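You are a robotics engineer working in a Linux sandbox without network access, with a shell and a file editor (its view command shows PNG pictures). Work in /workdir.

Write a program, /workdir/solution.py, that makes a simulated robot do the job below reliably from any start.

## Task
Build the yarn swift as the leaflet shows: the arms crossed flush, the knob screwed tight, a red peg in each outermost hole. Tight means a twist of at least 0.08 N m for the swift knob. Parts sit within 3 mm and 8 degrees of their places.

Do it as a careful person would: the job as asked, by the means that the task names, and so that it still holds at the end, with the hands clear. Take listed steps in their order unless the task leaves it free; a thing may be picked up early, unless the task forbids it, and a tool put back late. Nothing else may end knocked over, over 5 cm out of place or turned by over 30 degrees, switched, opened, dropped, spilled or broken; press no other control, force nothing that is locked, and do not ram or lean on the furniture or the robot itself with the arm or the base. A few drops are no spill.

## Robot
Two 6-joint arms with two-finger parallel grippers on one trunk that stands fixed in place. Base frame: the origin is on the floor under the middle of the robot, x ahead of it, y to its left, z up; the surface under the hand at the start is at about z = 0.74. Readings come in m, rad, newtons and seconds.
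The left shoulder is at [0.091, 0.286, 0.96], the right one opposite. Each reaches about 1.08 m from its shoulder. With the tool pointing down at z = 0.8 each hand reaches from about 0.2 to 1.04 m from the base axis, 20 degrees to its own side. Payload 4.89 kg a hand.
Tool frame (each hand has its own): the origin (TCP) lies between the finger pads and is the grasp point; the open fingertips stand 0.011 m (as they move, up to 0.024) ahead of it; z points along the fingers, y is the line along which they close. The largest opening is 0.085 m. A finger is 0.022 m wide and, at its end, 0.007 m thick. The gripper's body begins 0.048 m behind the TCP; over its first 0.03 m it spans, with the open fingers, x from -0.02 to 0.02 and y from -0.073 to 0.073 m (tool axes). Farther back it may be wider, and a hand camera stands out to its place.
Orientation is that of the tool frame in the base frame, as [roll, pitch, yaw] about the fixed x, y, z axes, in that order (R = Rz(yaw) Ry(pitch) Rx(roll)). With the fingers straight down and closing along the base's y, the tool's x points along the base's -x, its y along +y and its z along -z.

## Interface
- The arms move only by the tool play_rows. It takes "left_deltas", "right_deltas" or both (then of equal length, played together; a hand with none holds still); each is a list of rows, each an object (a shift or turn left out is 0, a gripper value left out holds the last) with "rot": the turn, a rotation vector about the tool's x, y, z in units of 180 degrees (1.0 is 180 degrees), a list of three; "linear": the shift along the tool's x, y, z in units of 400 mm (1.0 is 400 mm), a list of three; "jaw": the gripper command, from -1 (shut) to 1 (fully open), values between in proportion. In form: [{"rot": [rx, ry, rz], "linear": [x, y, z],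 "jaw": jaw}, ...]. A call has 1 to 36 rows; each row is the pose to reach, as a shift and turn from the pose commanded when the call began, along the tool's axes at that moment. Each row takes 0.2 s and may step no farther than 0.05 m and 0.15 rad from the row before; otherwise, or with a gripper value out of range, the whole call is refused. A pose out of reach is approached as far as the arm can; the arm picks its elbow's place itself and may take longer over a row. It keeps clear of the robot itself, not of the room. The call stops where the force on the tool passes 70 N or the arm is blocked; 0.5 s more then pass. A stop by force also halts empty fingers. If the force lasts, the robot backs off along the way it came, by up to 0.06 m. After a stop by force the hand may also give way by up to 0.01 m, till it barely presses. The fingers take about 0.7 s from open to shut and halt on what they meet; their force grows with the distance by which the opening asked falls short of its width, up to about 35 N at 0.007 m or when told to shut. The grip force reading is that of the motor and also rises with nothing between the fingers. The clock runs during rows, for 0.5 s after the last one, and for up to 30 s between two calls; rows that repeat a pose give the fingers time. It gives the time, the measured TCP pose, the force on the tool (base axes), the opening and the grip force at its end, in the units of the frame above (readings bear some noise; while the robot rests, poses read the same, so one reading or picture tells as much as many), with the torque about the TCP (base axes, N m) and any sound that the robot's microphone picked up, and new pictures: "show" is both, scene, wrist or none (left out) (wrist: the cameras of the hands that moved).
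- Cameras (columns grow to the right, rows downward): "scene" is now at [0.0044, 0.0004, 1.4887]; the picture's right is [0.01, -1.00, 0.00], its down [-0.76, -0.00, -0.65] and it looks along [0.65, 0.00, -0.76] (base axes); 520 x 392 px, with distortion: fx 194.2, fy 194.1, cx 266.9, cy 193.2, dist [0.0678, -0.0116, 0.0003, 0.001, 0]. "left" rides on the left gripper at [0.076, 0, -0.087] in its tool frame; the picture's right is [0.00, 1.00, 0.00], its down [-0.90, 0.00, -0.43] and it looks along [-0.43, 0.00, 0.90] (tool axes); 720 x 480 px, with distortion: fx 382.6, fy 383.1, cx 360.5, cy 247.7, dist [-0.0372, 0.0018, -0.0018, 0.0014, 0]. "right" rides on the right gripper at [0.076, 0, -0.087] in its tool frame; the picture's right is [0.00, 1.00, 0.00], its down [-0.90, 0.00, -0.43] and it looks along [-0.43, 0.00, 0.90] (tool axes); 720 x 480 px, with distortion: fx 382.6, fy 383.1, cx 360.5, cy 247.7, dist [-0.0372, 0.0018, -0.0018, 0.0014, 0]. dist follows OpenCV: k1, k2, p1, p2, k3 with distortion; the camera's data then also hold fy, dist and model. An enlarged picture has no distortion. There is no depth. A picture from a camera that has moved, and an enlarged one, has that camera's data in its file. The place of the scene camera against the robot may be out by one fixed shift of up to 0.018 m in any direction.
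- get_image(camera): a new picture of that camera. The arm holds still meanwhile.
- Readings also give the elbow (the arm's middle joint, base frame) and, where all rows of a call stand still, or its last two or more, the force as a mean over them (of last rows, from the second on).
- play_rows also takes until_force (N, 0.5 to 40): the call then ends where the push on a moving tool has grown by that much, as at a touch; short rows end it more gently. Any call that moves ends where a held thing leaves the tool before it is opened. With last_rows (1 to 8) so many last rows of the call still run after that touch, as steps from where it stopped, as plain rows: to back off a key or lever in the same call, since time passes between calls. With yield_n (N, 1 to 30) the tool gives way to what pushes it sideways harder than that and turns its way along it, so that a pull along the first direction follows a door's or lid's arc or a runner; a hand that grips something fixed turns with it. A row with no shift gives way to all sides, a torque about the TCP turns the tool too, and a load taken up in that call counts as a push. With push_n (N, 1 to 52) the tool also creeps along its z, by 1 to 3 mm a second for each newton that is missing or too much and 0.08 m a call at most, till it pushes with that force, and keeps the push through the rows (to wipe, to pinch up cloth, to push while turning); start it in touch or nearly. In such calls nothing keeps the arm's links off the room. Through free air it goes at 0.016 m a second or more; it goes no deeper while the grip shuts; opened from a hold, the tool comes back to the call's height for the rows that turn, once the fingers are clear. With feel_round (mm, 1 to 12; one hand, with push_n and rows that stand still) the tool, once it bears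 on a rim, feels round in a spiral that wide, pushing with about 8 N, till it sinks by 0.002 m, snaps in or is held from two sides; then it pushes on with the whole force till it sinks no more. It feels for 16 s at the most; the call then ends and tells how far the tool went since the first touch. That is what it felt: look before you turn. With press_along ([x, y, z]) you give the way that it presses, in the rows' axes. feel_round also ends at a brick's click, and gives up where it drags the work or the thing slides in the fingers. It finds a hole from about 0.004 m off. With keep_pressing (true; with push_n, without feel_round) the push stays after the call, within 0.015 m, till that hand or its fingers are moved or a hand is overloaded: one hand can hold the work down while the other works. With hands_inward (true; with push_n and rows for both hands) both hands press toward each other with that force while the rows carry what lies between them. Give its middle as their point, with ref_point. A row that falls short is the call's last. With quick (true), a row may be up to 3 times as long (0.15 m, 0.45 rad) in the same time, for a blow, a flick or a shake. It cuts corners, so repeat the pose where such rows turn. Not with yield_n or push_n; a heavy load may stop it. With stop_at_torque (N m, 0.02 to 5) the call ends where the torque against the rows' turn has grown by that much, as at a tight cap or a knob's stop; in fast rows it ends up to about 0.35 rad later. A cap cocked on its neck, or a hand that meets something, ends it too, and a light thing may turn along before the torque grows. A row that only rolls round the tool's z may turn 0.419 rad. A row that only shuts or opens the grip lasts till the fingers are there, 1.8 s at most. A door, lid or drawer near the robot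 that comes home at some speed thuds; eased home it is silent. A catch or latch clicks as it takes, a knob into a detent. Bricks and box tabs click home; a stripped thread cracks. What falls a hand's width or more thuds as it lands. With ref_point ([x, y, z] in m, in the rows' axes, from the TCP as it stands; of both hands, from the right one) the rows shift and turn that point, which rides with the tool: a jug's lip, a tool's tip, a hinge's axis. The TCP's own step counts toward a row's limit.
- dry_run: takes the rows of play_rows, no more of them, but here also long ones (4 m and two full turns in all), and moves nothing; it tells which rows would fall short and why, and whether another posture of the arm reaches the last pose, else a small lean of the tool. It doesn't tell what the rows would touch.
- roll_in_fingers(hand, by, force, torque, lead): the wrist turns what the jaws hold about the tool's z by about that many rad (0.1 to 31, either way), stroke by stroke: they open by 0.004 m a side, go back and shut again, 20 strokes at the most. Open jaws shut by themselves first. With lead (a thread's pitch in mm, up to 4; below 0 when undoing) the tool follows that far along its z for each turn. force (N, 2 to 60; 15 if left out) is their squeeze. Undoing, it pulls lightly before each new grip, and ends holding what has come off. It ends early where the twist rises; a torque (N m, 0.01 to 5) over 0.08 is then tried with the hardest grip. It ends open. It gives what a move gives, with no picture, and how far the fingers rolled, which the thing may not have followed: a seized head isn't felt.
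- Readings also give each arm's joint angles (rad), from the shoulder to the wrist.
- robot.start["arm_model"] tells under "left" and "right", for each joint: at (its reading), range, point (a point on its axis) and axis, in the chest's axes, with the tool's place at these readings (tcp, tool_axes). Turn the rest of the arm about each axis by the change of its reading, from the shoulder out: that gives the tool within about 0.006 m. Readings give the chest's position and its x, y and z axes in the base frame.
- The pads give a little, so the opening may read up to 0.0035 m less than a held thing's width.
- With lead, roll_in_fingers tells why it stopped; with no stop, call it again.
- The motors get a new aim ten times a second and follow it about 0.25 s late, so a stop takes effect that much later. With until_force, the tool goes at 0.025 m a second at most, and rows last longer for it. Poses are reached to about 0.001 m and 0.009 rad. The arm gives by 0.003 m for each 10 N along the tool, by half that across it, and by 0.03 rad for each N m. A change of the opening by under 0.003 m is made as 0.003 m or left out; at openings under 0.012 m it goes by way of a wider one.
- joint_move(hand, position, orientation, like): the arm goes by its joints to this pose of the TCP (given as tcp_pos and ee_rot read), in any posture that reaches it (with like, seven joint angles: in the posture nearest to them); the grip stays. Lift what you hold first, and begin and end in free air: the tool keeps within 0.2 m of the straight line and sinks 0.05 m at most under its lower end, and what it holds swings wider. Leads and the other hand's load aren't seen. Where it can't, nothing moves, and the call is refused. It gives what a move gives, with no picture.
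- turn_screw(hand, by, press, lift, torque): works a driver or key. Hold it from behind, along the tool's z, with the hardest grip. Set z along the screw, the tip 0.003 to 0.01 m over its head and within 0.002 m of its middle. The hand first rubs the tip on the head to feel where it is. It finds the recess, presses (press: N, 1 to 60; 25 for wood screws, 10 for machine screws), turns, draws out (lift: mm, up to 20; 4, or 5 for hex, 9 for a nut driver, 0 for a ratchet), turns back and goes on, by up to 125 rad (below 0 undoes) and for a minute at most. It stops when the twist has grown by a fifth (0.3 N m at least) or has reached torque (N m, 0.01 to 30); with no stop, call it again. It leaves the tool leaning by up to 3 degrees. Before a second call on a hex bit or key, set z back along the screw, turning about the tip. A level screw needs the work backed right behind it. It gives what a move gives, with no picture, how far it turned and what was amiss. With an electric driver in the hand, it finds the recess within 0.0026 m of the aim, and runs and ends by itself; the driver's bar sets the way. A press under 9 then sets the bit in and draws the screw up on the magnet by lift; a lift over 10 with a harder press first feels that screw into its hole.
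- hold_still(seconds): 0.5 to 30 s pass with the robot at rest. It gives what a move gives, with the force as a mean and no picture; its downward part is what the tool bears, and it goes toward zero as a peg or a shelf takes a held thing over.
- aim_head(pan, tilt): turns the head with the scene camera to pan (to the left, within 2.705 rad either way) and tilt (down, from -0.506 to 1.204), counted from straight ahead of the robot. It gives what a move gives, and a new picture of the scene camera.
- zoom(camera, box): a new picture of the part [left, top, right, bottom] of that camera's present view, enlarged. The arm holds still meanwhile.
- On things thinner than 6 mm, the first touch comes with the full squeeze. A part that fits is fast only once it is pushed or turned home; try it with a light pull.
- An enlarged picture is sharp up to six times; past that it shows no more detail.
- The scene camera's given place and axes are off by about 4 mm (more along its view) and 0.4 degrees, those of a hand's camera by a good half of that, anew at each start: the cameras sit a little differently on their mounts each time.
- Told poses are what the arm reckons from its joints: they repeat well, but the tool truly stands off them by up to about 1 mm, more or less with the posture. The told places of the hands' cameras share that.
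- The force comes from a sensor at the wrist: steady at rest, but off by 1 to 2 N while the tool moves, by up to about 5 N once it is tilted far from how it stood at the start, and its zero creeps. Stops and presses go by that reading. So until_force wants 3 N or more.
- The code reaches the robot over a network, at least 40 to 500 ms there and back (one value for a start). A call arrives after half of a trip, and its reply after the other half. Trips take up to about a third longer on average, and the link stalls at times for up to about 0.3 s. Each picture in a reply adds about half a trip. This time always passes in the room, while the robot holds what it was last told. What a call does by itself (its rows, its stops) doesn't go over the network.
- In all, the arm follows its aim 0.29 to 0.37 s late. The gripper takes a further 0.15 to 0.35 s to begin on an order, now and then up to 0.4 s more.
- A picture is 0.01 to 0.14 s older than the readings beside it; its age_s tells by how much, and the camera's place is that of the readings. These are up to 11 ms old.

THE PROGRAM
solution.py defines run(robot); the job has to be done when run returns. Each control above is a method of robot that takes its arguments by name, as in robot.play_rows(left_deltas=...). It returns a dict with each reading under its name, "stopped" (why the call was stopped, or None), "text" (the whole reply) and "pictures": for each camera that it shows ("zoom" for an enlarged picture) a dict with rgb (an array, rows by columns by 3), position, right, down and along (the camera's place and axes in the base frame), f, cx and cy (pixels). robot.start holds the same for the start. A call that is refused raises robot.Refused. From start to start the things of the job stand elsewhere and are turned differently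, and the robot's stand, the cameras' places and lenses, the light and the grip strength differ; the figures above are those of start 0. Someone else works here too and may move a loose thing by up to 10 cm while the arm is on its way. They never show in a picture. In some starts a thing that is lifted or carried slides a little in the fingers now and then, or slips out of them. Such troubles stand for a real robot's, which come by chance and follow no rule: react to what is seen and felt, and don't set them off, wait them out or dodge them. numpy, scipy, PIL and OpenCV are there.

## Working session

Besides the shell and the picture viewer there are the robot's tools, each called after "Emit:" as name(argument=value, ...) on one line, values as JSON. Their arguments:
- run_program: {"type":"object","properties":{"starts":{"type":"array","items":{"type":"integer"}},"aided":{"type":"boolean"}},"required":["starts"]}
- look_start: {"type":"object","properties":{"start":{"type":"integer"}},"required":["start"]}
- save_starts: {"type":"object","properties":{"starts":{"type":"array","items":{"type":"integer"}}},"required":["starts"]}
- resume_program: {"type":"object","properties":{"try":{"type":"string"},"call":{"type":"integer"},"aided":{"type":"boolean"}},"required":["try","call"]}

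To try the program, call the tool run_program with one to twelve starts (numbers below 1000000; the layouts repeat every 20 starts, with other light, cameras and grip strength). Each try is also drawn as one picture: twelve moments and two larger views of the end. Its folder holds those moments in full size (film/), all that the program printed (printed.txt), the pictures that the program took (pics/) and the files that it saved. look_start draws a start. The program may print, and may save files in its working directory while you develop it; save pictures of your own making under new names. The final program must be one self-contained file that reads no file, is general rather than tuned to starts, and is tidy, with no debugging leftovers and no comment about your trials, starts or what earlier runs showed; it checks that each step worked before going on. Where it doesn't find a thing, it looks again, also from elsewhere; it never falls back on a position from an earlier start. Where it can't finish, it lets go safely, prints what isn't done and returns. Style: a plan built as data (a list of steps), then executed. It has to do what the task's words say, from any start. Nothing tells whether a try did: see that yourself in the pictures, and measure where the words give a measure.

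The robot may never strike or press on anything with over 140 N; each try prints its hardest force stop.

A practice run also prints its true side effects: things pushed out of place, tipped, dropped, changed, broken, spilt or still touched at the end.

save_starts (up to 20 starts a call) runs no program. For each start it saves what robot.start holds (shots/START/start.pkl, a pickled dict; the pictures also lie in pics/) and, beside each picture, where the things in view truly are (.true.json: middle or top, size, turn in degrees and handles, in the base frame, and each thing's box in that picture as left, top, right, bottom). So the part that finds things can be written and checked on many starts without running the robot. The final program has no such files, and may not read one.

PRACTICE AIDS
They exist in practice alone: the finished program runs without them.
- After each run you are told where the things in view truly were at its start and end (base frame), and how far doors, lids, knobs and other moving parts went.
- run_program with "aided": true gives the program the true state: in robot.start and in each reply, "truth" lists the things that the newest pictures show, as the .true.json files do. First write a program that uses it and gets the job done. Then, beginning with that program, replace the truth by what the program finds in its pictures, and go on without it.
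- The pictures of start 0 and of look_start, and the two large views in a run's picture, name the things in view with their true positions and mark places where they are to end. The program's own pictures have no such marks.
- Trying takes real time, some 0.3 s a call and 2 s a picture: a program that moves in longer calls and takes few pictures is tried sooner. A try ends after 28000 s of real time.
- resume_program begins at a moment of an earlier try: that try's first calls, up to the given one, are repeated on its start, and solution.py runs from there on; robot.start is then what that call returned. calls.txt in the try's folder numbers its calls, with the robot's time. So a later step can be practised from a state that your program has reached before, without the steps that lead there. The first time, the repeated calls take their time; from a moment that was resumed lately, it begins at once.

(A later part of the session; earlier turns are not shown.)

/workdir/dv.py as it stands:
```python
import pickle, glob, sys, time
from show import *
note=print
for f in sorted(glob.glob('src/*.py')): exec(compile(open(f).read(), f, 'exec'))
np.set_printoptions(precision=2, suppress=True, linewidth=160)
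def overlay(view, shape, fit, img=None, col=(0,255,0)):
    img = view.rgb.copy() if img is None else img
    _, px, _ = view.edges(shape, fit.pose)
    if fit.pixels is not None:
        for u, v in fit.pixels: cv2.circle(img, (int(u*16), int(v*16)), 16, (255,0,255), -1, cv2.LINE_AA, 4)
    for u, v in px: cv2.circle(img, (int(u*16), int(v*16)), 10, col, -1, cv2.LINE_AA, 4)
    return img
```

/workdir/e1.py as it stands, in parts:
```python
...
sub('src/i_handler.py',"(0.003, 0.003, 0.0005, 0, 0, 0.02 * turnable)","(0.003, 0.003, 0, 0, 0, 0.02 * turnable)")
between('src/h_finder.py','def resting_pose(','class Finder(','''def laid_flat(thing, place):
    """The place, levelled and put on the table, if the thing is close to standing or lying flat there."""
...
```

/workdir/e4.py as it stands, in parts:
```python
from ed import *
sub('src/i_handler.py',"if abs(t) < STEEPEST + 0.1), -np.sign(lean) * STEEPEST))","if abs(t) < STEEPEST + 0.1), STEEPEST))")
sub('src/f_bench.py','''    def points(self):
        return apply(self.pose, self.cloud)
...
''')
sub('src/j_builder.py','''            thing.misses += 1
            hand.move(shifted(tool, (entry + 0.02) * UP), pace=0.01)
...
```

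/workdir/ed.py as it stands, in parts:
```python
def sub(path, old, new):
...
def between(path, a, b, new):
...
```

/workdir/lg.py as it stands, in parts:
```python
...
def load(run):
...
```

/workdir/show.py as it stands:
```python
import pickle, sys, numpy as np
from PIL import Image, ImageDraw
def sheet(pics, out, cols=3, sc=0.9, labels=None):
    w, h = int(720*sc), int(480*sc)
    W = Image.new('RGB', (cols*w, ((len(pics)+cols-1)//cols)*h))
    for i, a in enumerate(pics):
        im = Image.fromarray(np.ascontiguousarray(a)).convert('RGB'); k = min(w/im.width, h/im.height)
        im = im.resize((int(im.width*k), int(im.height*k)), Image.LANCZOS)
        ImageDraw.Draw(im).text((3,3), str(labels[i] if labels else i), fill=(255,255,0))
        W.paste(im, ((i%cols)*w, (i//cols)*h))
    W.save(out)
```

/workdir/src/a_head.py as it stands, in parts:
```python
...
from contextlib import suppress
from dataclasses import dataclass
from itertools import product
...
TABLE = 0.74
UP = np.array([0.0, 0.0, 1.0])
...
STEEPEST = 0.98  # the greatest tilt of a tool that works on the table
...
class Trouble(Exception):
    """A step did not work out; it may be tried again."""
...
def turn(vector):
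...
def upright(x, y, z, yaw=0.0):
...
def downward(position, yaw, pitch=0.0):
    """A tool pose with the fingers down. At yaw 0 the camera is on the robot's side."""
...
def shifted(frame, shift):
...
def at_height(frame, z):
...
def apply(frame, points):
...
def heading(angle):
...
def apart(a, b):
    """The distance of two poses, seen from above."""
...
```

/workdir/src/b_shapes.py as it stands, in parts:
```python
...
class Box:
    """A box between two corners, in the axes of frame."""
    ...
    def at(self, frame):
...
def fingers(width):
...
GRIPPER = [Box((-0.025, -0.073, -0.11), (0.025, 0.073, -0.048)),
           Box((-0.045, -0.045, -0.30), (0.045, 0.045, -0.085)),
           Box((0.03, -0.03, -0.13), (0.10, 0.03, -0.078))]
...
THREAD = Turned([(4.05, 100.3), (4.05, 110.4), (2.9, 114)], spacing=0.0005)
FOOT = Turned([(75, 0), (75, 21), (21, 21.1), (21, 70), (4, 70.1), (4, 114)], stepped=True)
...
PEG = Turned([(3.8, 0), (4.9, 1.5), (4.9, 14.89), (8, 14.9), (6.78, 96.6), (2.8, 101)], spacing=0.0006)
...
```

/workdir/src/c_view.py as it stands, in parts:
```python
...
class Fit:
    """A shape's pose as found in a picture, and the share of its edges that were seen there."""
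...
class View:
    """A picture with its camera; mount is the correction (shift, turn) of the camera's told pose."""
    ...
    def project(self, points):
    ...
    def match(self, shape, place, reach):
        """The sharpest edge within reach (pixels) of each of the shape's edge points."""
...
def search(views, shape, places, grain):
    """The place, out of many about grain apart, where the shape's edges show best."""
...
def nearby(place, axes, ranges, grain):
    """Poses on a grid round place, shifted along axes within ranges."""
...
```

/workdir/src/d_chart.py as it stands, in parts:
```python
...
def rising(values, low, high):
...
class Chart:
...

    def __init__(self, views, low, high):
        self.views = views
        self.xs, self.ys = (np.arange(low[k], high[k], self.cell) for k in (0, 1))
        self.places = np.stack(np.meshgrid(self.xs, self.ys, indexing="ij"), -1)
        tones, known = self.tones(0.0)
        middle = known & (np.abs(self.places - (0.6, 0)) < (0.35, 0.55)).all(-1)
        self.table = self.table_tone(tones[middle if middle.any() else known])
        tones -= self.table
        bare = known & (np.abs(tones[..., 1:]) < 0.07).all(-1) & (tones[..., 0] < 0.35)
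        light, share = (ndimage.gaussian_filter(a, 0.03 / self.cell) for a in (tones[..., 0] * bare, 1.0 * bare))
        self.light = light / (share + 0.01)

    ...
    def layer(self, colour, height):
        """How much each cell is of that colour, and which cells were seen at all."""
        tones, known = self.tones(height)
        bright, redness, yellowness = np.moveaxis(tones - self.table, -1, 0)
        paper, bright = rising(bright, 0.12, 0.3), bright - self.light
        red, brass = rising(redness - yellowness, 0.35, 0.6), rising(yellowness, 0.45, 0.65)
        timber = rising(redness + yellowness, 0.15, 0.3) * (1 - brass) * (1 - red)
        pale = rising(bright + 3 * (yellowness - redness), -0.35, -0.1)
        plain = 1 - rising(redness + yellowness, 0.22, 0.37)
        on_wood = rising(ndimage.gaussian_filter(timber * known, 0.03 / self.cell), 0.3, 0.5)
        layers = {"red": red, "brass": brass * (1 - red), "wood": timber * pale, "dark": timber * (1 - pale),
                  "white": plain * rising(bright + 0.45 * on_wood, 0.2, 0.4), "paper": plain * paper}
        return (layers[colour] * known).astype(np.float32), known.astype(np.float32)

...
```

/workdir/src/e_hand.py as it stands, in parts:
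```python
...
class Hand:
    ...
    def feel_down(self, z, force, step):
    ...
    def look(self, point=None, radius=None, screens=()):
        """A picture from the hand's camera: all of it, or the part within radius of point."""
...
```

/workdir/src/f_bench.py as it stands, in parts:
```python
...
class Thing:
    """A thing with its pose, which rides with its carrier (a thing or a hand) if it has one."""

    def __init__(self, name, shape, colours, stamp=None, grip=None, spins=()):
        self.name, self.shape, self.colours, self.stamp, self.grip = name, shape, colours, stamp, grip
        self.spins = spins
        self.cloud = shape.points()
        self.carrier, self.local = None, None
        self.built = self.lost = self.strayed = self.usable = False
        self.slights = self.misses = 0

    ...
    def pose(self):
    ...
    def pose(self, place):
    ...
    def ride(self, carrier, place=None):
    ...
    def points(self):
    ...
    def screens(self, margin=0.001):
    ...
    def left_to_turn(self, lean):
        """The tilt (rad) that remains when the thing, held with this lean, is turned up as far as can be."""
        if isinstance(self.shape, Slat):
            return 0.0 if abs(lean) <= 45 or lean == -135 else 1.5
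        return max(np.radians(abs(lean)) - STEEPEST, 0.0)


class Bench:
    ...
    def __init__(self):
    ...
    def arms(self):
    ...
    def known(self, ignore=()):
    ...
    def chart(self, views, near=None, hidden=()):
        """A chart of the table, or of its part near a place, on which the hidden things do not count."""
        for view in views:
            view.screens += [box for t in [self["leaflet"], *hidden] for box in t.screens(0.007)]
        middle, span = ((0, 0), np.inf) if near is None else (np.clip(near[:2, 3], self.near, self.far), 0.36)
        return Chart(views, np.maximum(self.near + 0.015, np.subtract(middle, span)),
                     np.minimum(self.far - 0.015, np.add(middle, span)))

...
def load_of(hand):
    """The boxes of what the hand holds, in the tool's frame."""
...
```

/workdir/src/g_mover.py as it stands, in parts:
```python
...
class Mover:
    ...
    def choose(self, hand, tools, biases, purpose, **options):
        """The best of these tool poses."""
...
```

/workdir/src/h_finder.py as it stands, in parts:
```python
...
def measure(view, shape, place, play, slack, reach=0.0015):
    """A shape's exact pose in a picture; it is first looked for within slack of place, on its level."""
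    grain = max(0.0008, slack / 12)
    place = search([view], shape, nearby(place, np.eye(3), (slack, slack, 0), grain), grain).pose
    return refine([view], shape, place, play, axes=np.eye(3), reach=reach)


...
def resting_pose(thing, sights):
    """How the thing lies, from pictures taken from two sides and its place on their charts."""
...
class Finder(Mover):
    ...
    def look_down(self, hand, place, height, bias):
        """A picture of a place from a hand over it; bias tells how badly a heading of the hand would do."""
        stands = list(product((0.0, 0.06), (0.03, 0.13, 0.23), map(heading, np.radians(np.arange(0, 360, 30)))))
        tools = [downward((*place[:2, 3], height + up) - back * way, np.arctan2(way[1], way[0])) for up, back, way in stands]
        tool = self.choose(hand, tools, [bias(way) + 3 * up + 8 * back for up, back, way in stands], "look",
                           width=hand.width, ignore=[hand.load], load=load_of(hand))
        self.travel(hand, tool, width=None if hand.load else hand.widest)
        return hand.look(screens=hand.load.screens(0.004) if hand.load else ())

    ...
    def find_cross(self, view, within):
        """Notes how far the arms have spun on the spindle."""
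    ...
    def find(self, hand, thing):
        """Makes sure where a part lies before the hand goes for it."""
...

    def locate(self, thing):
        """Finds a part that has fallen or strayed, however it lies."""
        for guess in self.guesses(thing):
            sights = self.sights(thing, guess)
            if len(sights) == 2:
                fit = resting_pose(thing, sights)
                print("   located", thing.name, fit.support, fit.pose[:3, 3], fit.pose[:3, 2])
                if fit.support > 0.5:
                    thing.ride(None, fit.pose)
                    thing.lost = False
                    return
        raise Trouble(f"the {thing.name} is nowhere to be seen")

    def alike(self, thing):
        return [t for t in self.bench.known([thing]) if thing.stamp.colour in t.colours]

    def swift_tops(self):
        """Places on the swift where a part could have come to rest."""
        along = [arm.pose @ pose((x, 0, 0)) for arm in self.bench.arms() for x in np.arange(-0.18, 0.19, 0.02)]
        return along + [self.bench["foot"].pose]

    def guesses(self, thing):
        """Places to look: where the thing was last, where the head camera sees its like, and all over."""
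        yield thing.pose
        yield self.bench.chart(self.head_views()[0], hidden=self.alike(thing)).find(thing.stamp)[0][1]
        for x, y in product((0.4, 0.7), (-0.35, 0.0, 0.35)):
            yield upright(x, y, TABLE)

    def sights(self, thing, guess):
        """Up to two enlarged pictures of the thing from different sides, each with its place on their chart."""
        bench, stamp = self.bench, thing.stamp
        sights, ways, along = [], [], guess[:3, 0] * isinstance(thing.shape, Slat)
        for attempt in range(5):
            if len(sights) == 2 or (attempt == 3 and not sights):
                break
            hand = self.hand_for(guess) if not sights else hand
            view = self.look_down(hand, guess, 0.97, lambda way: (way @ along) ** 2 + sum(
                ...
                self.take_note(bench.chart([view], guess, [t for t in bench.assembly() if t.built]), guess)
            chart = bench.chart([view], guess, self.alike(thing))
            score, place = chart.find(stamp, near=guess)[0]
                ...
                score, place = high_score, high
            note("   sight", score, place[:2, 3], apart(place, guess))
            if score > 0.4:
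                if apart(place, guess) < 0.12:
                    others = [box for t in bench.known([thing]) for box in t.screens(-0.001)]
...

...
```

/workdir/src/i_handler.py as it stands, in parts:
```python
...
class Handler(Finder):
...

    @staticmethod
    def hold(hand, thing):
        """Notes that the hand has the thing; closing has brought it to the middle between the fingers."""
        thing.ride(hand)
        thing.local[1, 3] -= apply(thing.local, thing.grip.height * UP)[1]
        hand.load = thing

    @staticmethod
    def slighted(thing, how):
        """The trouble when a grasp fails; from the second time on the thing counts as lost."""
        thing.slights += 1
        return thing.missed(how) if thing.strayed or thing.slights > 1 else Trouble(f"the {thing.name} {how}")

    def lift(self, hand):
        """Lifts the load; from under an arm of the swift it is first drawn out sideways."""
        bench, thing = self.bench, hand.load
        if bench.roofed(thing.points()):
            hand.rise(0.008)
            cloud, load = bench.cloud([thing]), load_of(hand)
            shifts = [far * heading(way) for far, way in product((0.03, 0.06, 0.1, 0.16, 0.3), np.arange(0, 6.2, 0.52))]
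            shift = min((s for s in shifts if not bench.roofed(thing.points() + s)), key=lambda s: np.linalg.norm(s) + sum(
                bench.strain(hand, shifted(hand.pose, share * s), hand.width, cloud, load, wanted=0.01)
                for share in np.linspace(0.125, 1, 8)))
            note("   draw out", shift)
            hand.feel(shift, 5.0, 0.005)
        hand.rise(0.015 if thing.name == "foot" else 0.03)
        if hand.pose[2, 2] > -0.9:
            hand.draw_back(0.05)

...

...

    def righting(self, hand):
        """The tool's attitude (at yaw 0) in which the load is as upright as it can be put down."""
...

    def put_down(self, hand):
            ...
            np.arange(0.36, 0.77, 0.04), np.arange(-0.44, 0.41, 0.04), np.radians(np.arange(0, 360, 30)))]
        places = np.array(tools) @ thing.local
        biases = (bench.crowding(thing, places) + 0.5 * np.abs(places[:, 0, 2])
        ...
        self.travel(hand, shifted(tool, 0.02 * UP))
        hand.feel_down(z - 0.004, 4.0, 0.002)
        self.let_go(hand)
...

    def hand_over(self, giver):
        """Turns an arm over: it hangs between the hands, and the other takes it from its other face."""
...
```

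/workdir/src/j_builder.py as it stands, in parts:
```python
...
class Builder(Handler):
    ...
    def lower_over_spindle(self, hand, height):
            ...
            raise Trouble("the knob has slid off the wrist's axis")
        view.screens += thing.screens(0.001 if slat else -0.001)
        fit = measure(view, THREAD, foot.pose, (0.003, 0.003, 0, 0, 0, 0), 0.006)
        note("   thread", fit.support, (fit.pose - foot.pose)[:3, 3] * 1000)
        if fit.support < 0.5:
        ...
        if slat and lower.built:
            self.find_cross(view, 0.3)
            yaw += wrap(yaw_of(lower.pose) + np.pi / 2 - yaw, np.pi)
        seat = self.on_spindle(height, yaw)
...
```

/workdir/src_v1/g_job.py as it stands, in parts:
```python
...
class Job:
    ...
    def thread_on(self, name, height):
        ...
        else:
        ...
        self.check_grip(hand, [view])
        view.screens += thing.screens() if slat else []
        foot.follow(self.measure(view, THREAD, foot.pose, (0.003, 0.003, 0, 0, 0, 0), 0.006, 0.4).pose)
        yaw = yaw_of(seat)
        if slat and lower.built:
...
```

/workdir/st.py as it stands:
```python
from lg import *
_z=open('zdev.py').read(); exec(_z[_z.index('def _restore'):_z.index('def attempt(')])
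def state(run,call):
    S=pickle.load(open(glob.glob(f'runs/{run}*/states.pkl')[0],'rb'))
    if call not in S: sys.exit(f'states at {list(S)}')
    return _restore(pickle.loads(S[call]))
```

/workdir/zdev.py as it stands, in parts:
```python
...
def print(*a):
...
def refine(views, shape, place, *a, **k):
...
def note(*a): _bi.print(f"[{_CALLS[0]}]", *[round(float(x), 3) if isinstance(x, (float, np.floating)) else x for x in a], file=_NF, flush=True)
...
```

```bash
cd /workdir; tail -22 runs/032_start106/notes.txt | cut -c1-170; python lg.py 032_start106 | tail -c 500
```

```text
[48] done: stand the foot where the arms have room
[51]    grasp washer right True 0.417 [ 0.  0. -1.] 0.0
[54]    close look washer 0.966 [-1.373 -0.646  0.   ]
[62]    in hand washer 0.89 [-0.312  0.096 -0.137] [-2.581 -5.981  0.005]
[62]    in hand washer 0.89 [-0.257  0.096 -0.221] [-2.538 -4.712  0.005]
[62]    in hand washer 0.9 [-0.568  0.111  0.217] [ -5.946 -15.239  -0.046]
[62]    thread 0.882 [-0.822  1.213  0.   ]
[68]    down [-0.792  0.177  1.338] 4.107 [-0.2 -0.3  0.2]
[71]    confirm washer 0.844 [-0.642  0.21  -0.513]
[71] done: put the washer on the spindle
[74]    grasp lower arm left True 0.109 [ 0.  0. -1.] 0.0
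[77]    close look lower arm 0.983 [0.788 0.354 0.   ]
[87]    in hand lower arm 0.88 [ 0.552 -0.669  0.588] [-0.46  -1.414 -0.036]
[87]    in hand lower arm 0.89 [ 0.472 -0.663  0.751] [-0.515 -2.329  0.051]
[87]    in hand lower arm 0.89 [ 0.457 -0.671  0.794] [-0.129 -2.905  0.111]
[87]    thread 0.814 [ 0.627 -1.121  0.   ]
[91]    down [ 0.301 -0.308 -0.636] 2.5 [ 0.5 -0.2  1.5]
[94]    confirm lower arm 0.752 [ 0.075 -0.599 -0.485]
[94] done: put on the arm with its notch up
[95] done: take the hands clear
[95] mounts [-1.921 -2.886  2.852 -0.505  4.895 -0.685] [-0.126 -0.41  -2.358 -4.463 -0.321 -3.889]
[95] t 208.3 cpu 16.65
:DISC1.00,DISC1.00,DISC1.00 25:DISC1.00,DISC1.00 26:THREAD0.97,THREAD1.00 28:DISC1.00,DISC1.00 29:THREAD0.99,THREAD0.98 31:DISC1.00,DISC1.00 32:THREAD1.00,THREAD1.00 35:DISC0.89 37:DISC1.00 48:DISC0.88 54:WASHER0.97 61:WASHER0.89,WASHER0.89,WASHER0.90,WASHER0.90,WASHER0.90,THREAD0.88 62:WASHER0.89,WASHER0.89,WASHER0.90,WASHER0.90,WASHER0.90 71:WASHER0.84 74:SLAT0.83 77:SLAT0.98 86:SLAT0.88,SLAT0.89,SLAT0.88,SLAT0.89,SLAT0.88,THREAD0.81 87:SLAT0.88,SLAT0.89,SLAT0.88,SLAT0.89,SLAT0.88 94:SLAT0.75
```

```bash
cd /workdir; cat dv.py | head -30; cat runs/031_start106/pics/113_zoom.json; sed -n 60,104p runs/031_start106/calls.txt | tr '\n' ';'; echo; sed -n 60,95p runs/032_start106/calls.txt | tr '\n' ';'; python lg.py 032_start106 -c 86,61
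```

```text
import pickle, glob, sys, time
from show import *
note=print
for f in sorted(glob.glob('src/*.py')): exec(compile(open(f).read(), f, 'exec'))
np.set_printoptions(precision=2, suppress=True, linewidth=160)
def overlay(view, shape, fit, img=None, col=(0,255,0)):
    img = view.rgb.copy() if img is None else img
    _, px, _ = view.edges(shape, fit.pose)
    if fit.pixels is not None:
        for u, v in fit.pixels: cv2.circle(img, (int(u*16), int(v*16)), 16, (255,0,255), -1, cv2.LINE_AA, 4)
    for u, v in px: cv2.circle(img, (int(u*16), int(v*16)), 10, col, -1, cv2.LINE_AA, 4)
    return img
{"position": [0.5227, 0.1304, 0.9848], "right": [-0.0034, 1.0, -0.0031], "down": [0.9051, 0.0044, 0.4254], "along": [0.4254, -0.0013, -0.9051], "f": 488.4, "cx": 416.8, "cy": 289.0, "age_s": 0.034}60 125.0 s play_rows;61 127.2 s play_rows;62 131.1 s play_rows;63 131.3 s zoom;64 131.7 s get_image;65 134.3 s play_rows;66 139.0 s play_rows;67 142.9 s play_rows;68 145.2 s play_rows;69 147.1 s play_rows;70 149.2 s play_rows;71 149.5 s zoom;72 155.0 s play_rows;73 157.9 s play_rows;74 158.2 s get_image;75 163.9 s play_rows;76 165.6 s play_rows;77 165.9 s zoom;78 167.3 s play_rows;79 168.7 s play_rows;80 170.0 s play_rows;81 174.1 s play_rows;82 176.1 s play_rows;83 177.8 s play_rows;84 180.3 s play_rows;85 185.1 s play_rows;86 186.6 s play_rows;87 186.8 s zoom;88 187.2 s get_image;89 190.3 s play_rows;90 190.5 s get_image;91 193.2 s play_rows;92 193.4 s get_image;93 197.3 s play_rows;94 197.6 s get_image;95 197.9 s zoom;96 198.3 s zoom;97 198.7 s zoom;98 199.1 s zoom;99 204.8 s play_rows;100 205.0 s get_image;101 207.1 s play_rows;102 207.3 s get_image;103 210.0 s play_rows;104 210.2 s get_image;
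60 128.6 s play_rows;61 128.8 s zoom;62 129.2 s get_image;63 131.6 s play_rows;64 132.9 s play_rows;65 134.2 s play_rows;66 139.2 s play_rows;67 143.1 s play_rows;68 145.2 s play_rows;69 147.2 s play_rows;70 149.3 s play_rows;71 149.5 s zoom;72 155.1 s play_rows;73 158.0 s play_rows;74 158.2 s get_image;75 164.1 s play_rows;76 165.6 s play_rows;77 165.9 s zoom;78 167.4 s play_rows;79 168.7 s play_rows;80 172.8 s play_rows;81 174.8 s play_rows;82 176.5 s play_rows;83 179.1 s play_rows;84 183.8 s play_rows;85 185.3 s play_rows;86 185.6 s zoom;87 185.9 s get_image;88 188.6 s play_rows;89 193.3 s play_rows;90 196.8 s play_rows;91 199.5 s play_rows;92 201.4 s play_rows;93 203.6 s play_rows;94 203.8 s zoom;95 208.3 s play_rows;
```

View /workdir/pics/a.png

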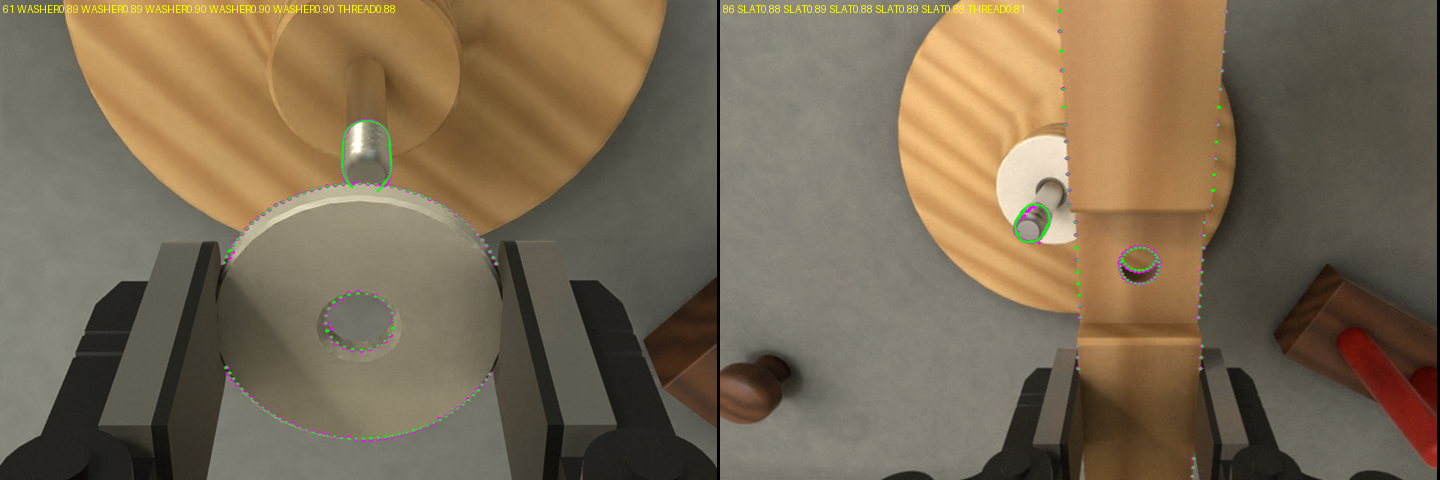

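```bash
cd /workdir; cat > t30.py <<'EOF'
from lg import *
import json
L=load('032_start106'); r=[r for r in L if r['call']==86][0]
th=[f for f in r['fits'] if f['name']=='THREAD'][0]; print(th['start'][:3,3]*1000, th['pose'][:3,3]*1000, r['pic']['position'])
p=json.load(open('runs/031_start106/pics/113_zoom.json')); p['rgb']=cv2.imread('runs/031_start106/pics/113_zoom.png')[...,::-1].copy()
mount=r['hands']['left'][2]
v=View(p,mount)
ims=[]
for dx,dy in product((-.003,0,.003),(-.003,0,.003)):
    f=measure(v,THREAD,shifted(th['pose'],(dx,dy,0)),(0.003,0.003,0,0,0,0),0.006)
    print(dx,dy,round(f.support,2),(f.pose-th['pose'])[:2,3]*1000)
    c=v.project(apply(f.pose,(0,0,.107))).astype(int); im=overlay(v,THREAD,v.match(THREAD,f.pose,4))
    ims.append(cv2.resize(im[c[1]-50:c[1]+50,c[0]-50:c[0]+50],None,fx=3,fy=3,interpolation=cv2.INTER_CUBIC))
sheet(ims,'pics/a.png',cols=5,sc=1)
EOF
python t30.py
```

```text
[566.05  98.41 740.  ] [565.08  98.89 740.  ] [0.52 0.13 0.99]
-0.003 -0.003 0.77 [-0.66  0.56]
-0.003 0 0.52 [-7.76  5.8 ]
-0.003 0.003 0.77 [-0.65  0.56]
0 -0.003 0.75 [-0.65  0.56]
0 0 0.76 [-0.64  0.55]
0 0.003 0.76 [-0.65  0.57]
0.003 -0.003 0.77 [-0.65  0.55]
0.003 0 0.77 [-0.66  0.56]
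0.003 0.003 0.47 [ 1.18 -0.56]
```

View /workdir/pics/a.png

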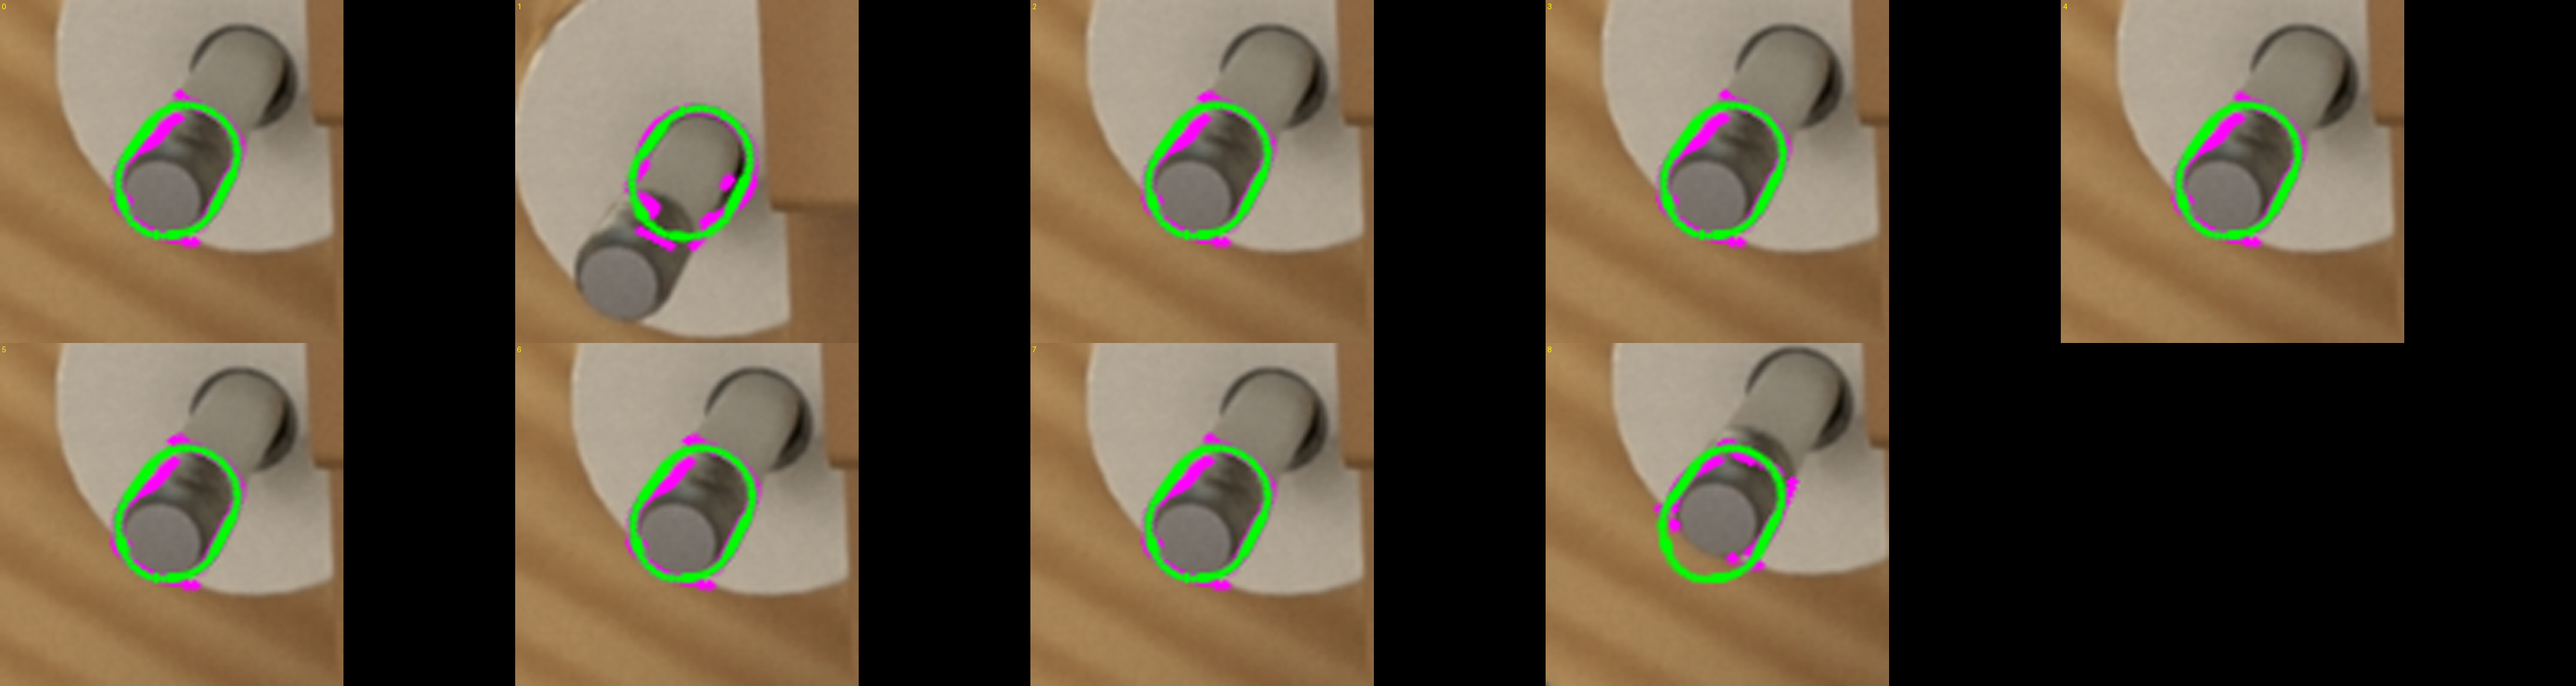

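```bash
cd /workdir; cat ed.py; python - <<'EOF'
from ed import *
sub('src/h_finder.py','''    """A shape's exact pose in a picture; it is first looked for within slack of place, on its level."""
    grain = max(0.0008, slack / 12)
    place = search([view], shape, nearby(place, np.eye(3), (slack, slack, 0), grain), grain).pose
    return refine([view], shape, place, play, axes=np.eye(3), reach=reach)
''','''    """A shape's exact pose in a picture: the best fit from the likeliest spots within slack of place."""
    grain = max(0.0008, slack / 12)
    places = nearby(place, np.eye(3), (slack, slack, 0), grain)
    scores, fits = view.scores(shape, places, grain), [Fit(place, 0.0)]
    while len(fits) <= 4 and fits[-1].support < 0.85 and scores.max() > 0:
        start = places[np.argmax(scores)]
        fits.append(refine([view], shape, start, play, axes=np.eye(3), reach=reach))
        scores[np.linalg.norm(places[:, :3, 3] - start[:3, 3], axis=1) < 1.6 * grain] = 0
    return max(fits, key=lambda fit: fit.support)
''')
sub('src/h_finder.py','''        stands = list(product((0.0, 0.06), (0.03, 0.13, 0.23), map(heading, np.radians(np.arange(0, 360, 30)))))
        tools = [downward((*place[:2, 3], height + up) - back * way, np.arctan2(way[1], way[0])) for up, back, way in stands]
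        tool = self.choose(hand, tools, [bias(way) + 3 * up + 8 * back for up, back, way in stands], "look",
                           width=hand.width, ignore=[hand.load], load=load_of(hand))
''','''        tools, biases = [], []
        asides = (-0.12, 0.12) if hand.load else (0.0,)  # to see past the load
        for up, back, aside, yaw in product((0.0, 0.06), (0.03, 0.13, 0.23), asides, np.radians(range(0, 360, 30))):
            tools.append(downward((*place[:2, 3], height + up), yaw) @ pose((back, aside, 0)))
            biases.append(bias(heading(yaw)) + 3 * up + 8 * back)
        tool = self.choose(hand, tools, biases, "look", width=hand.width, ignore=[hand.load], load=load_of(hand))
''')
sub('src/j_builder.py','''        view.screens += thing.screens(0.001 if slat else -0.001)
        fit = measure(view, THREAD, foot.pose, (0.003, 0.003, 0, 0, 0, 0), 0.006)
''','''        close = hand.look(apply(foot.pose, 0.107 * UP), 0.025, thing.screens(0.001 if slat else -0.001))
        fit = measure(close, THREAD, foot.pose, (0.003, 0.003, 0, 0, 0, 0), 0.006)
''')
sub('src/j_builder.py','''            self.find_cross(view, 0.3)
''','''            view.screens += thing.screens()
            self.find_cross(view, 0.3)
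''')
sub('src/f_bench.py','''        return max(np.radians(abs(lean)) - STEEPEST, 0.0)
''','''        return max(np.radians(lean) - STEEPEST, -np.radians(lean + 35), 0.0)
''')
sub('src/f_bench.py','''        """The tilt (rad) that remains when the thing, held with this lean, is turned up as far as can be."""
''','''        """The tilt (rad) that remains when the thing, held with this lean, is turned up as far as can be.

        A negative lean puts the camera on the low side, where it soon meets the table.
        """
''')
between('src/i_handler.py','    def righting(self, hand):','        places = np.array(tools) @ thing.local','''    @staticmethod
    def righting(hand):
        """The tool's pose (over the origin, at yaw 0) that stands the load on the table as upright as it can."""
        thing = hand.load
        across, up = thing.local[:3, 1], thing.local[:3, 2]
        slat, lean = isinstance(thing.shape, Slat), np.arctan2(up[0], -up[2])
        if slat and abs(up[1]) > 0.7:
            standing = downward((0, 0, 0), 0.0, np.arctan(-across[0] / across[2]))
            attitudes = [pose(rotation=turn((0.73 * np.sign(up[1]), 0, 0))) @ standing]
        else:
            tilts = [lean - np.sign(lean) * k * np.pi / 2 for k in range(thing.shape is PEG, 3, 1 + slat)]
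            attitudes = [downward((0, 0, 0), 0.0, tilt) for tilt in tilts if abs(tilt) < STEEPEST + 0.1]
        below = np.vstack([apply(thing.local, thing.cloud)] + [box.points() for box in fingers(hand.width)])
        for attitude in attitudes + [downward((0, 0, 0), 0.0, STEEPEST)]:
            tool = at_height(attitude, TABLE - apply(attitude, below)[:, 2].min())
            if min(box.at(tool).points()[:, 2].min() for box in GRIPPER) > TABLE + 0.006:
                break
        return tool

    def put_down(self, hand):
        """Puts the load down on a free spot, turned as far toward upright as this grip allows."""
        thing, bench = hand.load, self.bench
        if isinstance(thing.shape, Slat) and 0.6 < thing.local[2, 2] < 0.85:
            hand = self.hand_over(hand)
        attitude = self.righting(hand)
        tools = [upright(x, y, 0, yaw) @ attitude for x, y, yaw in product(
            np.arange(0.36, 0.77, 0.04), np.arange(-0.44, 0.41, 0.04), np.radians(np.arange(0, 360, 30)))]
''')
sub('src/i_handler.py','hand.feel_down(z - 0.004, 4.0, 0.002)','hand.feel_down(tool[2, 3] - 0.004, 4.0, 0.002)')
EOF
sed -n '/def righting/,/def hand_over/p' src/i_handler.py | tail -22; python t30.py
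```

```text
def sub(path, old, new):
    s=open(path).read()
    assert s.count(old)==1, (path, s.count(old), old)
    open(path,'w').write(s.replace(old,new))
def between(path, a, b, new):
    s=open(path).read()
    i=s.index(a); j=s.index(b,i) if b else len(s)
    open(path,'w').write(s[:i]+new+s[j:])

    def put_down(self, hand):
        """Puts the load down on a free spot, turned as far toward upright as this grip allows."""
        thing, bench = hand.load, self.bench
        if isinstance(thing.shape, Slat) and 0.6 < thing.local[2, 2] < 0.85:
            hand = self.hand_over(hand)
        attitude = self.righting(hand)
        tools = [upright(x, y, 0, yaw) @ attitude for x, y, yaw in product(
            np.arange(0.36, 0.77, 0.04), np.arange(-0.44, 0.41, 0.04), np.radians(np.arange(0, 360, 30)))]
        places = np.array(tools) @ thing.local
        biases = (bench.crowding(thing, places) + 0.5 * np.abs(places[:, 0, 2])
                  + np.linalg.norm(places[:, :2, 3] - thing.pose[:2, 3], axis=1)
                  + 1.5 * np.linalg.norm(places[:, :2, 3] - bench["foot"].pose[:2, 3], axis=1))
        tool = self.choose(hand, tools, biases, f"put the {thing.name} down", width=hand.width + 0.014,
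                           ignore=[thing], way=0.075)
        note("   put down", thing.name, tool[:3, 3], tool[:3, 2], (tool @ thing.local)[:3, 2])
        self.travel(hand, shifted(tool, 0.02 * UP))
        hand.feel_down(tool[2, 3] - 0.004, 4.0, 0.002)
        self.let_go(hand)
        thing.missed("was put down")

    def hand_over(self, giver):
[566.05  98.41 740.  ] [565.08  98.89 740.  ] [0.52 0.13 0.99]
-0.003 -0.003 0.77 [-0.66  0.56]
-0.003 0 0.77 [-0.64  0.56]
-0.003 0.003 0.77 [-0.65  0.56]
0 -0.003 0.77 [-0.61  0.55]
0 0 0.76 [-0.64  0.55]
0 0.003 0.76 [-0.65  0.57]
0.003 -0.003 0.77 [-0.65  0.55]
0.003 0 0.77 [-0.66  0.56]
0.003 0.003 0.76 [-0.65  0.56]
```

```bash
cd /workdir; grep -n "SABOT\|sight\|located" runs/030_start69/notes.txt | head -14 | cut -c1-150; python lg.py 030_start69 | cut -c1-900 | tail -c 500; python - <<'EOF'
from lg import *
L=load('030_start69'); print([ (r['call'], r['pic']['rgb'].shape[1]) for r in L if 55<r['call']<100])
print([ (t['name'], t.get('middle')) for r in L[-1:] for t in (r['truth'] or [])])
EOF
```

```text
19:[63]    SABOTAGE washer 0.63 0.02 0.04 [ 0.555 -0.088  0.889]
23:[70]    sight 0.555 [ 0.447 -0.025] 0.125
24:[72]    sight 0.568 [ 0.447 -0.001] 0.024
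25:[76]    sight 0.576 [ 0.447 -0.022] 0.021
27:[77]    located washer 0.065 [ 0.442 -0.01   0.76 ] [0.276 0.1   0.956]
28:[85]    sight 0.425 [ 0.444 -0.025] 0.019
29:[88]    sight 0.565 [ 0.447 -0.001] 0.024
31:[89]    located washer 0.122 [ 0.447 -0.021  0.769] [ 0.882 -0.051  0.468]
32:[91]    sight 0.3 [ 0.237 -0.349] 0.163
33:[93]    sight 0.3 [ 0.474 -0.205] 0.163
34:[96]    sight 0.3 [ 0.486 -0.493] 0.167
35:[98]    sight 0.609 [ 0.438 -0.012] 0.04
36:[101]    sight 0.432 [0.447 0.006] 0.02
38:[102]    located washer 0.145 [ 0.434 -0.01   0.78 ] [-0.984  0.112  0.135]
ER0.97 68:DISC0.93 73:WASHER0.08,WASHER0.11,WASHER0.09,WASHER0.09,WASHER0.09,WASHER0.10,WASHER0.06 77:WASHER0.08,WASHER0.11,WASHER0.09,WASHER0.09,WASHER0.09,WASHER0.10,WASHER0.06 86:WASHER0.06,WASHER0.08,WASHER0.14,WASHER0.08,WASHER0.12,WASHER0.08,WASHER0.12 89:WASHER0.06,WASHER0.08,WASHER0.14,WASHER0.08,WASHER0.12,WASHER0.08,WASHER0.12 99:WASHER0.06,WASHER0.07,WASHER0.06,WASHER0.07,WASHER0.10,WASHER0.02,WASHER0.15 102:WASHER0.06,WASHER0.07,WASHER0.06,WASHER0.07,WASHER0.10,WASHER0.02,WASHER0.15
[(68, 720), (70, 720), (72, 720), (73, 720), (76, 720), (77, 720), (79, 520), (80, 520), (81, 520), (82, 520), (83, 520), (85, 720), (86, 720), (88, 720), (89, 720), (91, 720), (93, 720), (96, 720), (98, 720), (99, 720)]
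[]
```

```bash
cd /workdir; cat > t31.py <<'EOF'
from st import *
S=pickle.load(open('runs/030_start69/states.pkl','rb')); print(list(S)[:12])
L=load('030_start69'); j=state('030_start69',[c for c in S if c>63][0]); b=j.bench; w=b['washer']
ims=[]
for c in (70,72,76):
    r=[r for r in L if r['call']==c][0]
    v=View(r['pic'],r['hands']['right'][2],[Box(*s) for s in r.get('screens',[])])
    ch=b.chart([v],w.pose,j.alike(w)); lay,known=ch.layer('white',0.015)
    print(c,[(round(s,2),p[:2,3]) for s,p in ch.find(w.stamp,near=w.pose,count=3)])
    im=cv2.resize(np.dstack([lay*255,lay*255,known*90+lay*165]).astype('u1')[::-1,::-1],(480,480),interpolation=cv2.INTER_NEAREST)
    ims.append(np.hstack([v.rgb,im]))
cv2.imwrite('pics/a.png',cv2.resize(np.vstack(ims),None,fx=.8,fy=.8)[...,::-1])
EOF
python t31.py
```

```text
[0, 9, 20, 32, 50, 66, 138, 210, 283, 356, 429, 501]
70 [(np.float32(0.56), array([ 0.45, -0.03])), (np.float32(0.36), array([ 0.58, -0.08])), (np.float32(0.3), array([ 0.41, -0.17]))]
72 [(np.float32(0.57), array([ 0.45, -0.  ])), (np.float32(0.43), array([ 0.59, -0.09])), (np.float32(0.3), array([ 0.58, -0.13]))]
76 [(np.float32(0.58), array([ 0.45, -0.02])), (np.float32(0.34), array([0.45, 0.02])), (np.float32(0.37), array([ 0.64, -0.3 ]))]
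```

View /workdir/pics/a.png

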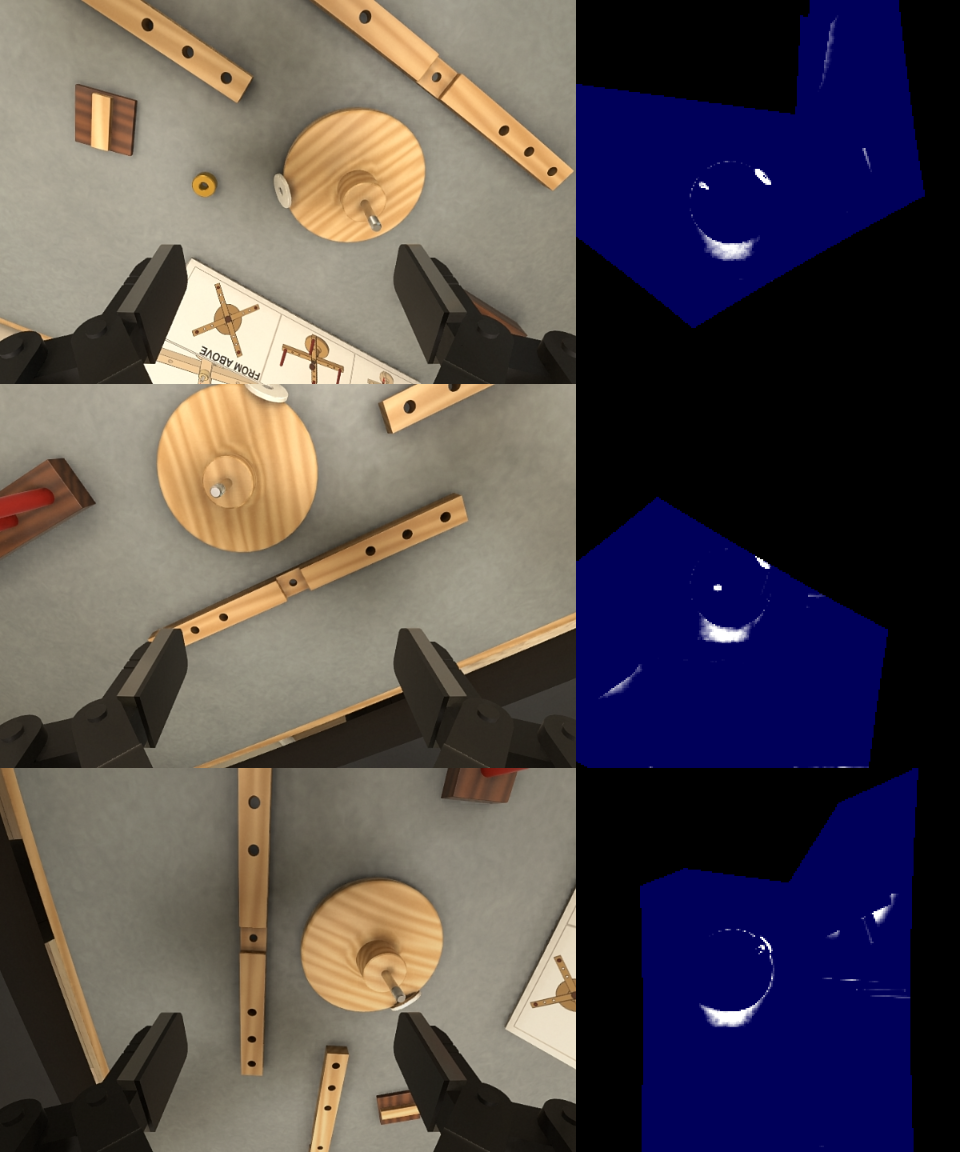

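```bash
cd /workdir; cat res.py; python - <<'EOF'
from ed import *
sub('src/d_chart.py','''    def __init__(self, views, low, high):
        self.views = views
        self.xs, self.ys = (np.arange(low[k], high[k], self.cell) for k in (0, 1))
        self.places = np.stack(np.meshgrid(self.xs, self.ys, indexing="ij"), -1)
''','''    def __init__(self, views, low, high, foot=None):
        self.views = views
        self.xs, self.ys = (np.arange(low[k], high[k], self.cell) for k in (0, 1))
        self.places = np.stack(np.meshgrid(self.xs, self.ys, indexing="ij"), -1)
        self.on_disc = foot is not None and np.linalg.norm(self.places - foot[:2, 3], axis=-1) < FOOT.radius - 0.007
''')
sub('src/d_chart.py','''        on_wood = rising(ndimage.gaussian_filter(timber * known, 0.03 / self.cell), 0.3, 0.5)
''','')
sub('src/d_chart.py','bright + 0.45 * on_wood','bright + 0.45 * self.on_disc')
sub('src/f_bench.py','''                     np.minimum(self.far - 0.015, np.add(middle, span)))''','''                     np.minimum(self.far - 0.015, np.add(middle, span)), None if self["foot"].lost else self["foot"].pose)''')
between('src/h_finder.py','    def locate(self, thing):','    def swift_tops','''    def locate(self, thing):
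        """Finds a part that has fallen or strayed, however it lies."""
        hidden = self.alike(thing)
        for guess in self.guesses(thing, hidden):
            sights = self.sights(thing, guess, hidden)
            if len(sights) < 2:
                continue
            fit = resting_pose(thing, sights)
            print("   located", thing.name, fit.support, fit.pose[:3, 3], fit.pose[:3, 2])
            if fit.support > 0.5:
                thing.ride(None, fit.pose)
                thing.lost = False
                return
            if fit.support < 0.25:
                hidden.append(Thing("false trail", thing.shape, ""))
                hidden[-1].pose = fit.pose
        raise Trouble(f"the {thing.name} is nowhere to be seen")

    def alike(self, thing):
        """The things that could be mistaken for it on a chart."""
        return [t for t in self.bench.known([thing]) if thing.stamp.colour in t.colours]

''')
sub('src/h_finder.py','def guesses(self, thing):','def guesses(self, thing, hidden):')
sub('src/h_finder.py','hidden=self.alike(thing)).find(thing.stamp)[0][1]','hidden=hidden).find(thing.stamp)[0][1]')
sub('src/h_finder.py','def sights(self, thing, guess):','def sights(self, thing, guess, hidden):')
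sub('src/h_finder.py','chart = bench.chart([view], guess, self.alike(thing))','chart = bench.chart([view], guess, hidden)')
sub('src/h_finder.py','            if score > 0.4:\n','            if score > 0.33:\n')
EOF
python t31.py; grep -n "pose" src/f_bench.py | sed -n 1,12p
```

```text
# res.py RUN CALL [n steps]: builds a solution.py that resumes from a saved state (CALL must be the call at which a step attempt began)
import sys,glob,pickle,base64,zlib,subprocess
S=pickle.load(open(glob.glob(f'runs/{sys.argv[1]}*/states.pkl')[0],'rb')); c=int(sys.argv[2])
if c not in S: sys.exit(f'states at {list(S)}')
subprocess.run('./mk.sh',stdout=subprocess.DEVNULL)
open('solution.py','a').write(f'''
import base64, zlib
def _run0(robot):
    st = _pk.loads(zlib.decompress(base64.b64decode({base64.b64encode(zlib.compress(S[c]))!r})))
    b = _restore(st, robot); _CALLS[0] = {c}
    k = [s[0] for s in PLAN].index(st['step'])
    for step in PLAN[k:-1][:{int(sys.argv[3]) if len(sys.argv)>3 else 99}]:
        if not attempt(b, *step): print('NOT DONE', step[0]); break
    attempt(b, *PLAN[-1])
''')
[0, 9, 20, 32, 50, 66, 138, 210, 283, 356, 429, 501]
70 [(np.float32(0.26), array([ 0.58, -0.08])), (np.float32(0.3), array([ 0.41, -0.17])), (np.float32(0.3), array([ 0.72, -0.12]))]
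72 [(np.float32(0.37), array([ 0.59, -0.09])), (np.float32(0.3), array([ 0.58, -0.13])), (np.float32(0.3), array([ 0.63, -0.09]))]
76 [(np.float32(0.37), array([ 0.64, -0.3 ])), (np.float32(0.3), array([ 0.72, -0.1 ])), (np.float32(0.3), array([ 0.73, -0.06]))]
17:    """A tool pose that grips a part as it lies; toil is what it leaves to do before building it in."""
25:    """A thing with its pose, which rides with its carrier (a thing or a hand) if it has one."""
36:    def pose(self):
37:        return self.local if self.carrier is None else self.carrier.pose @ self.local
39:    @pose.setter
40:    def pose(self, place):
41:        self.local = place if self.carrier is None else inverse(self.carrier.pose) @ place
45:        return apply(self.pose, self.shape.height / 2 * UP)
53:        place = self.pose if place is None else place
55:        self.pose = place
62:        yaw = yaw_of(self.pose)
65:        self.pose = upright(*found[:2, 3], self.pose[2, 3], yaw)
```

```bash
cd /workdir; python - <<'EOF'
from ed import *
sub('src/a_head.py','from dataclasses import dataclass','from dataclasses import dataclass, replace')
sub('src/f_bench.py','''    def __init__(self, name, shape, colours, stamp=None, grip=None, spins=()):''','''    def __init__(self, name, shape, colours="", stamp=None, grip=None, spins=(), place=None):''')
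sub('src/f_bench.py','self.carrier, self.local = None, None','self.carrier, self.local = None, place')
sub('src/h_finder.py','''                hidden.append(Thing("false trail", thing.shape, ""))
                hidden[-1].pose = fit.pose
''','''                hidden.append(Thing("false trail", thing.shape, place=fit.pose))
''')
sub('src/h_finder.py','''        return [t for t in self.bench.known([thing]) if thing.stamp.colour in t.colours]

    def swift_tops(self):
        """Places on the swift where a part could have come to rest."""
        along = [arm.pose @ pose((x, 0, 0)) for arm in self.bench.arms() for x in np.arange(-0.18, 0.19, 0.02)]
        return along + [self.bench["foot"].pose]
''','''        spindle = Thing("spindle", THREAD, "white", place=self.bench["foot"].pose)
        return [t for t in self.bench.known([thing]) + [spindle] if thing.stamp.colour in t.colours]

    def likeliest(self, chart, stamp, guess):
        """The best (score, place) for a part that may lie flat, show its narrow side or rest on top of the swift."""
        score, place = chart.find(replace(stamp, width=0.55 * stamp.width), near=guess)[0]
        found = chart.find(stamp, near=guess) + [(0.8 * score, place)]
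        score, place = chart.find(stamp, near=guess, level=0.09)[0]
        tops = [arm.pose @ pose((x, 0, 0)) for arm in self.bench.arms() for x in np.arange(-0.18, 0.19, 0.02)]
        if min(apart(place, top) for top in tops + [self.bench["foot"].pose]) < 0.03:
            found.append((score, place))
        return max(found, key=lambda match: match[0])
''')
between('src/h_finder.py','            chart = bench.chart([view], guess, hidden)','            note("   sight"','''            score, place = self.likeliest(bench.chart([view], guess, hidden), stamp, guess)
''')
sub('src/h_finder.py','            if score > 0.33:\n','            if score > 0.36:\n')
sub('t31.py',"print(c,[(round(s,2),p[:2,3]) for s,p in ch.find(w.stamp,near=w.pose,count=3)])","s,p=j.likeliest(ch,w.stamp,w.pose); print(c,s,p[:3,3])")
EOF
python t31.py; python res.py 030_start69 66 1
```

```text
[0, 9, 20, 32, 50, 66, 138, 210, 283, 356, 429, 501]
70 0.38569316 [ 0.59 -0.08  0.74]
72 0.38076743 [ 0.58 -0.08  0.74]
76 0.63740575 [ 0.64 -0.3   0.74]
```

Emit:
resume_program(try="030_start69", call=66, aided=true)

```text
start 69: the program ran to its end; ended at 254 s after 38 calls; force stops 0; side effects: none; picture: runs/033_start69/film.png
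truly, at the start (base frame, m): 
truly, at the end (base frame, m): 
[77]    located washer 0.959 [ 0.581 -0.08   0.757] [ 0.563 -0.713  0.417]
[104] t 253.9 cpu 5.809
```

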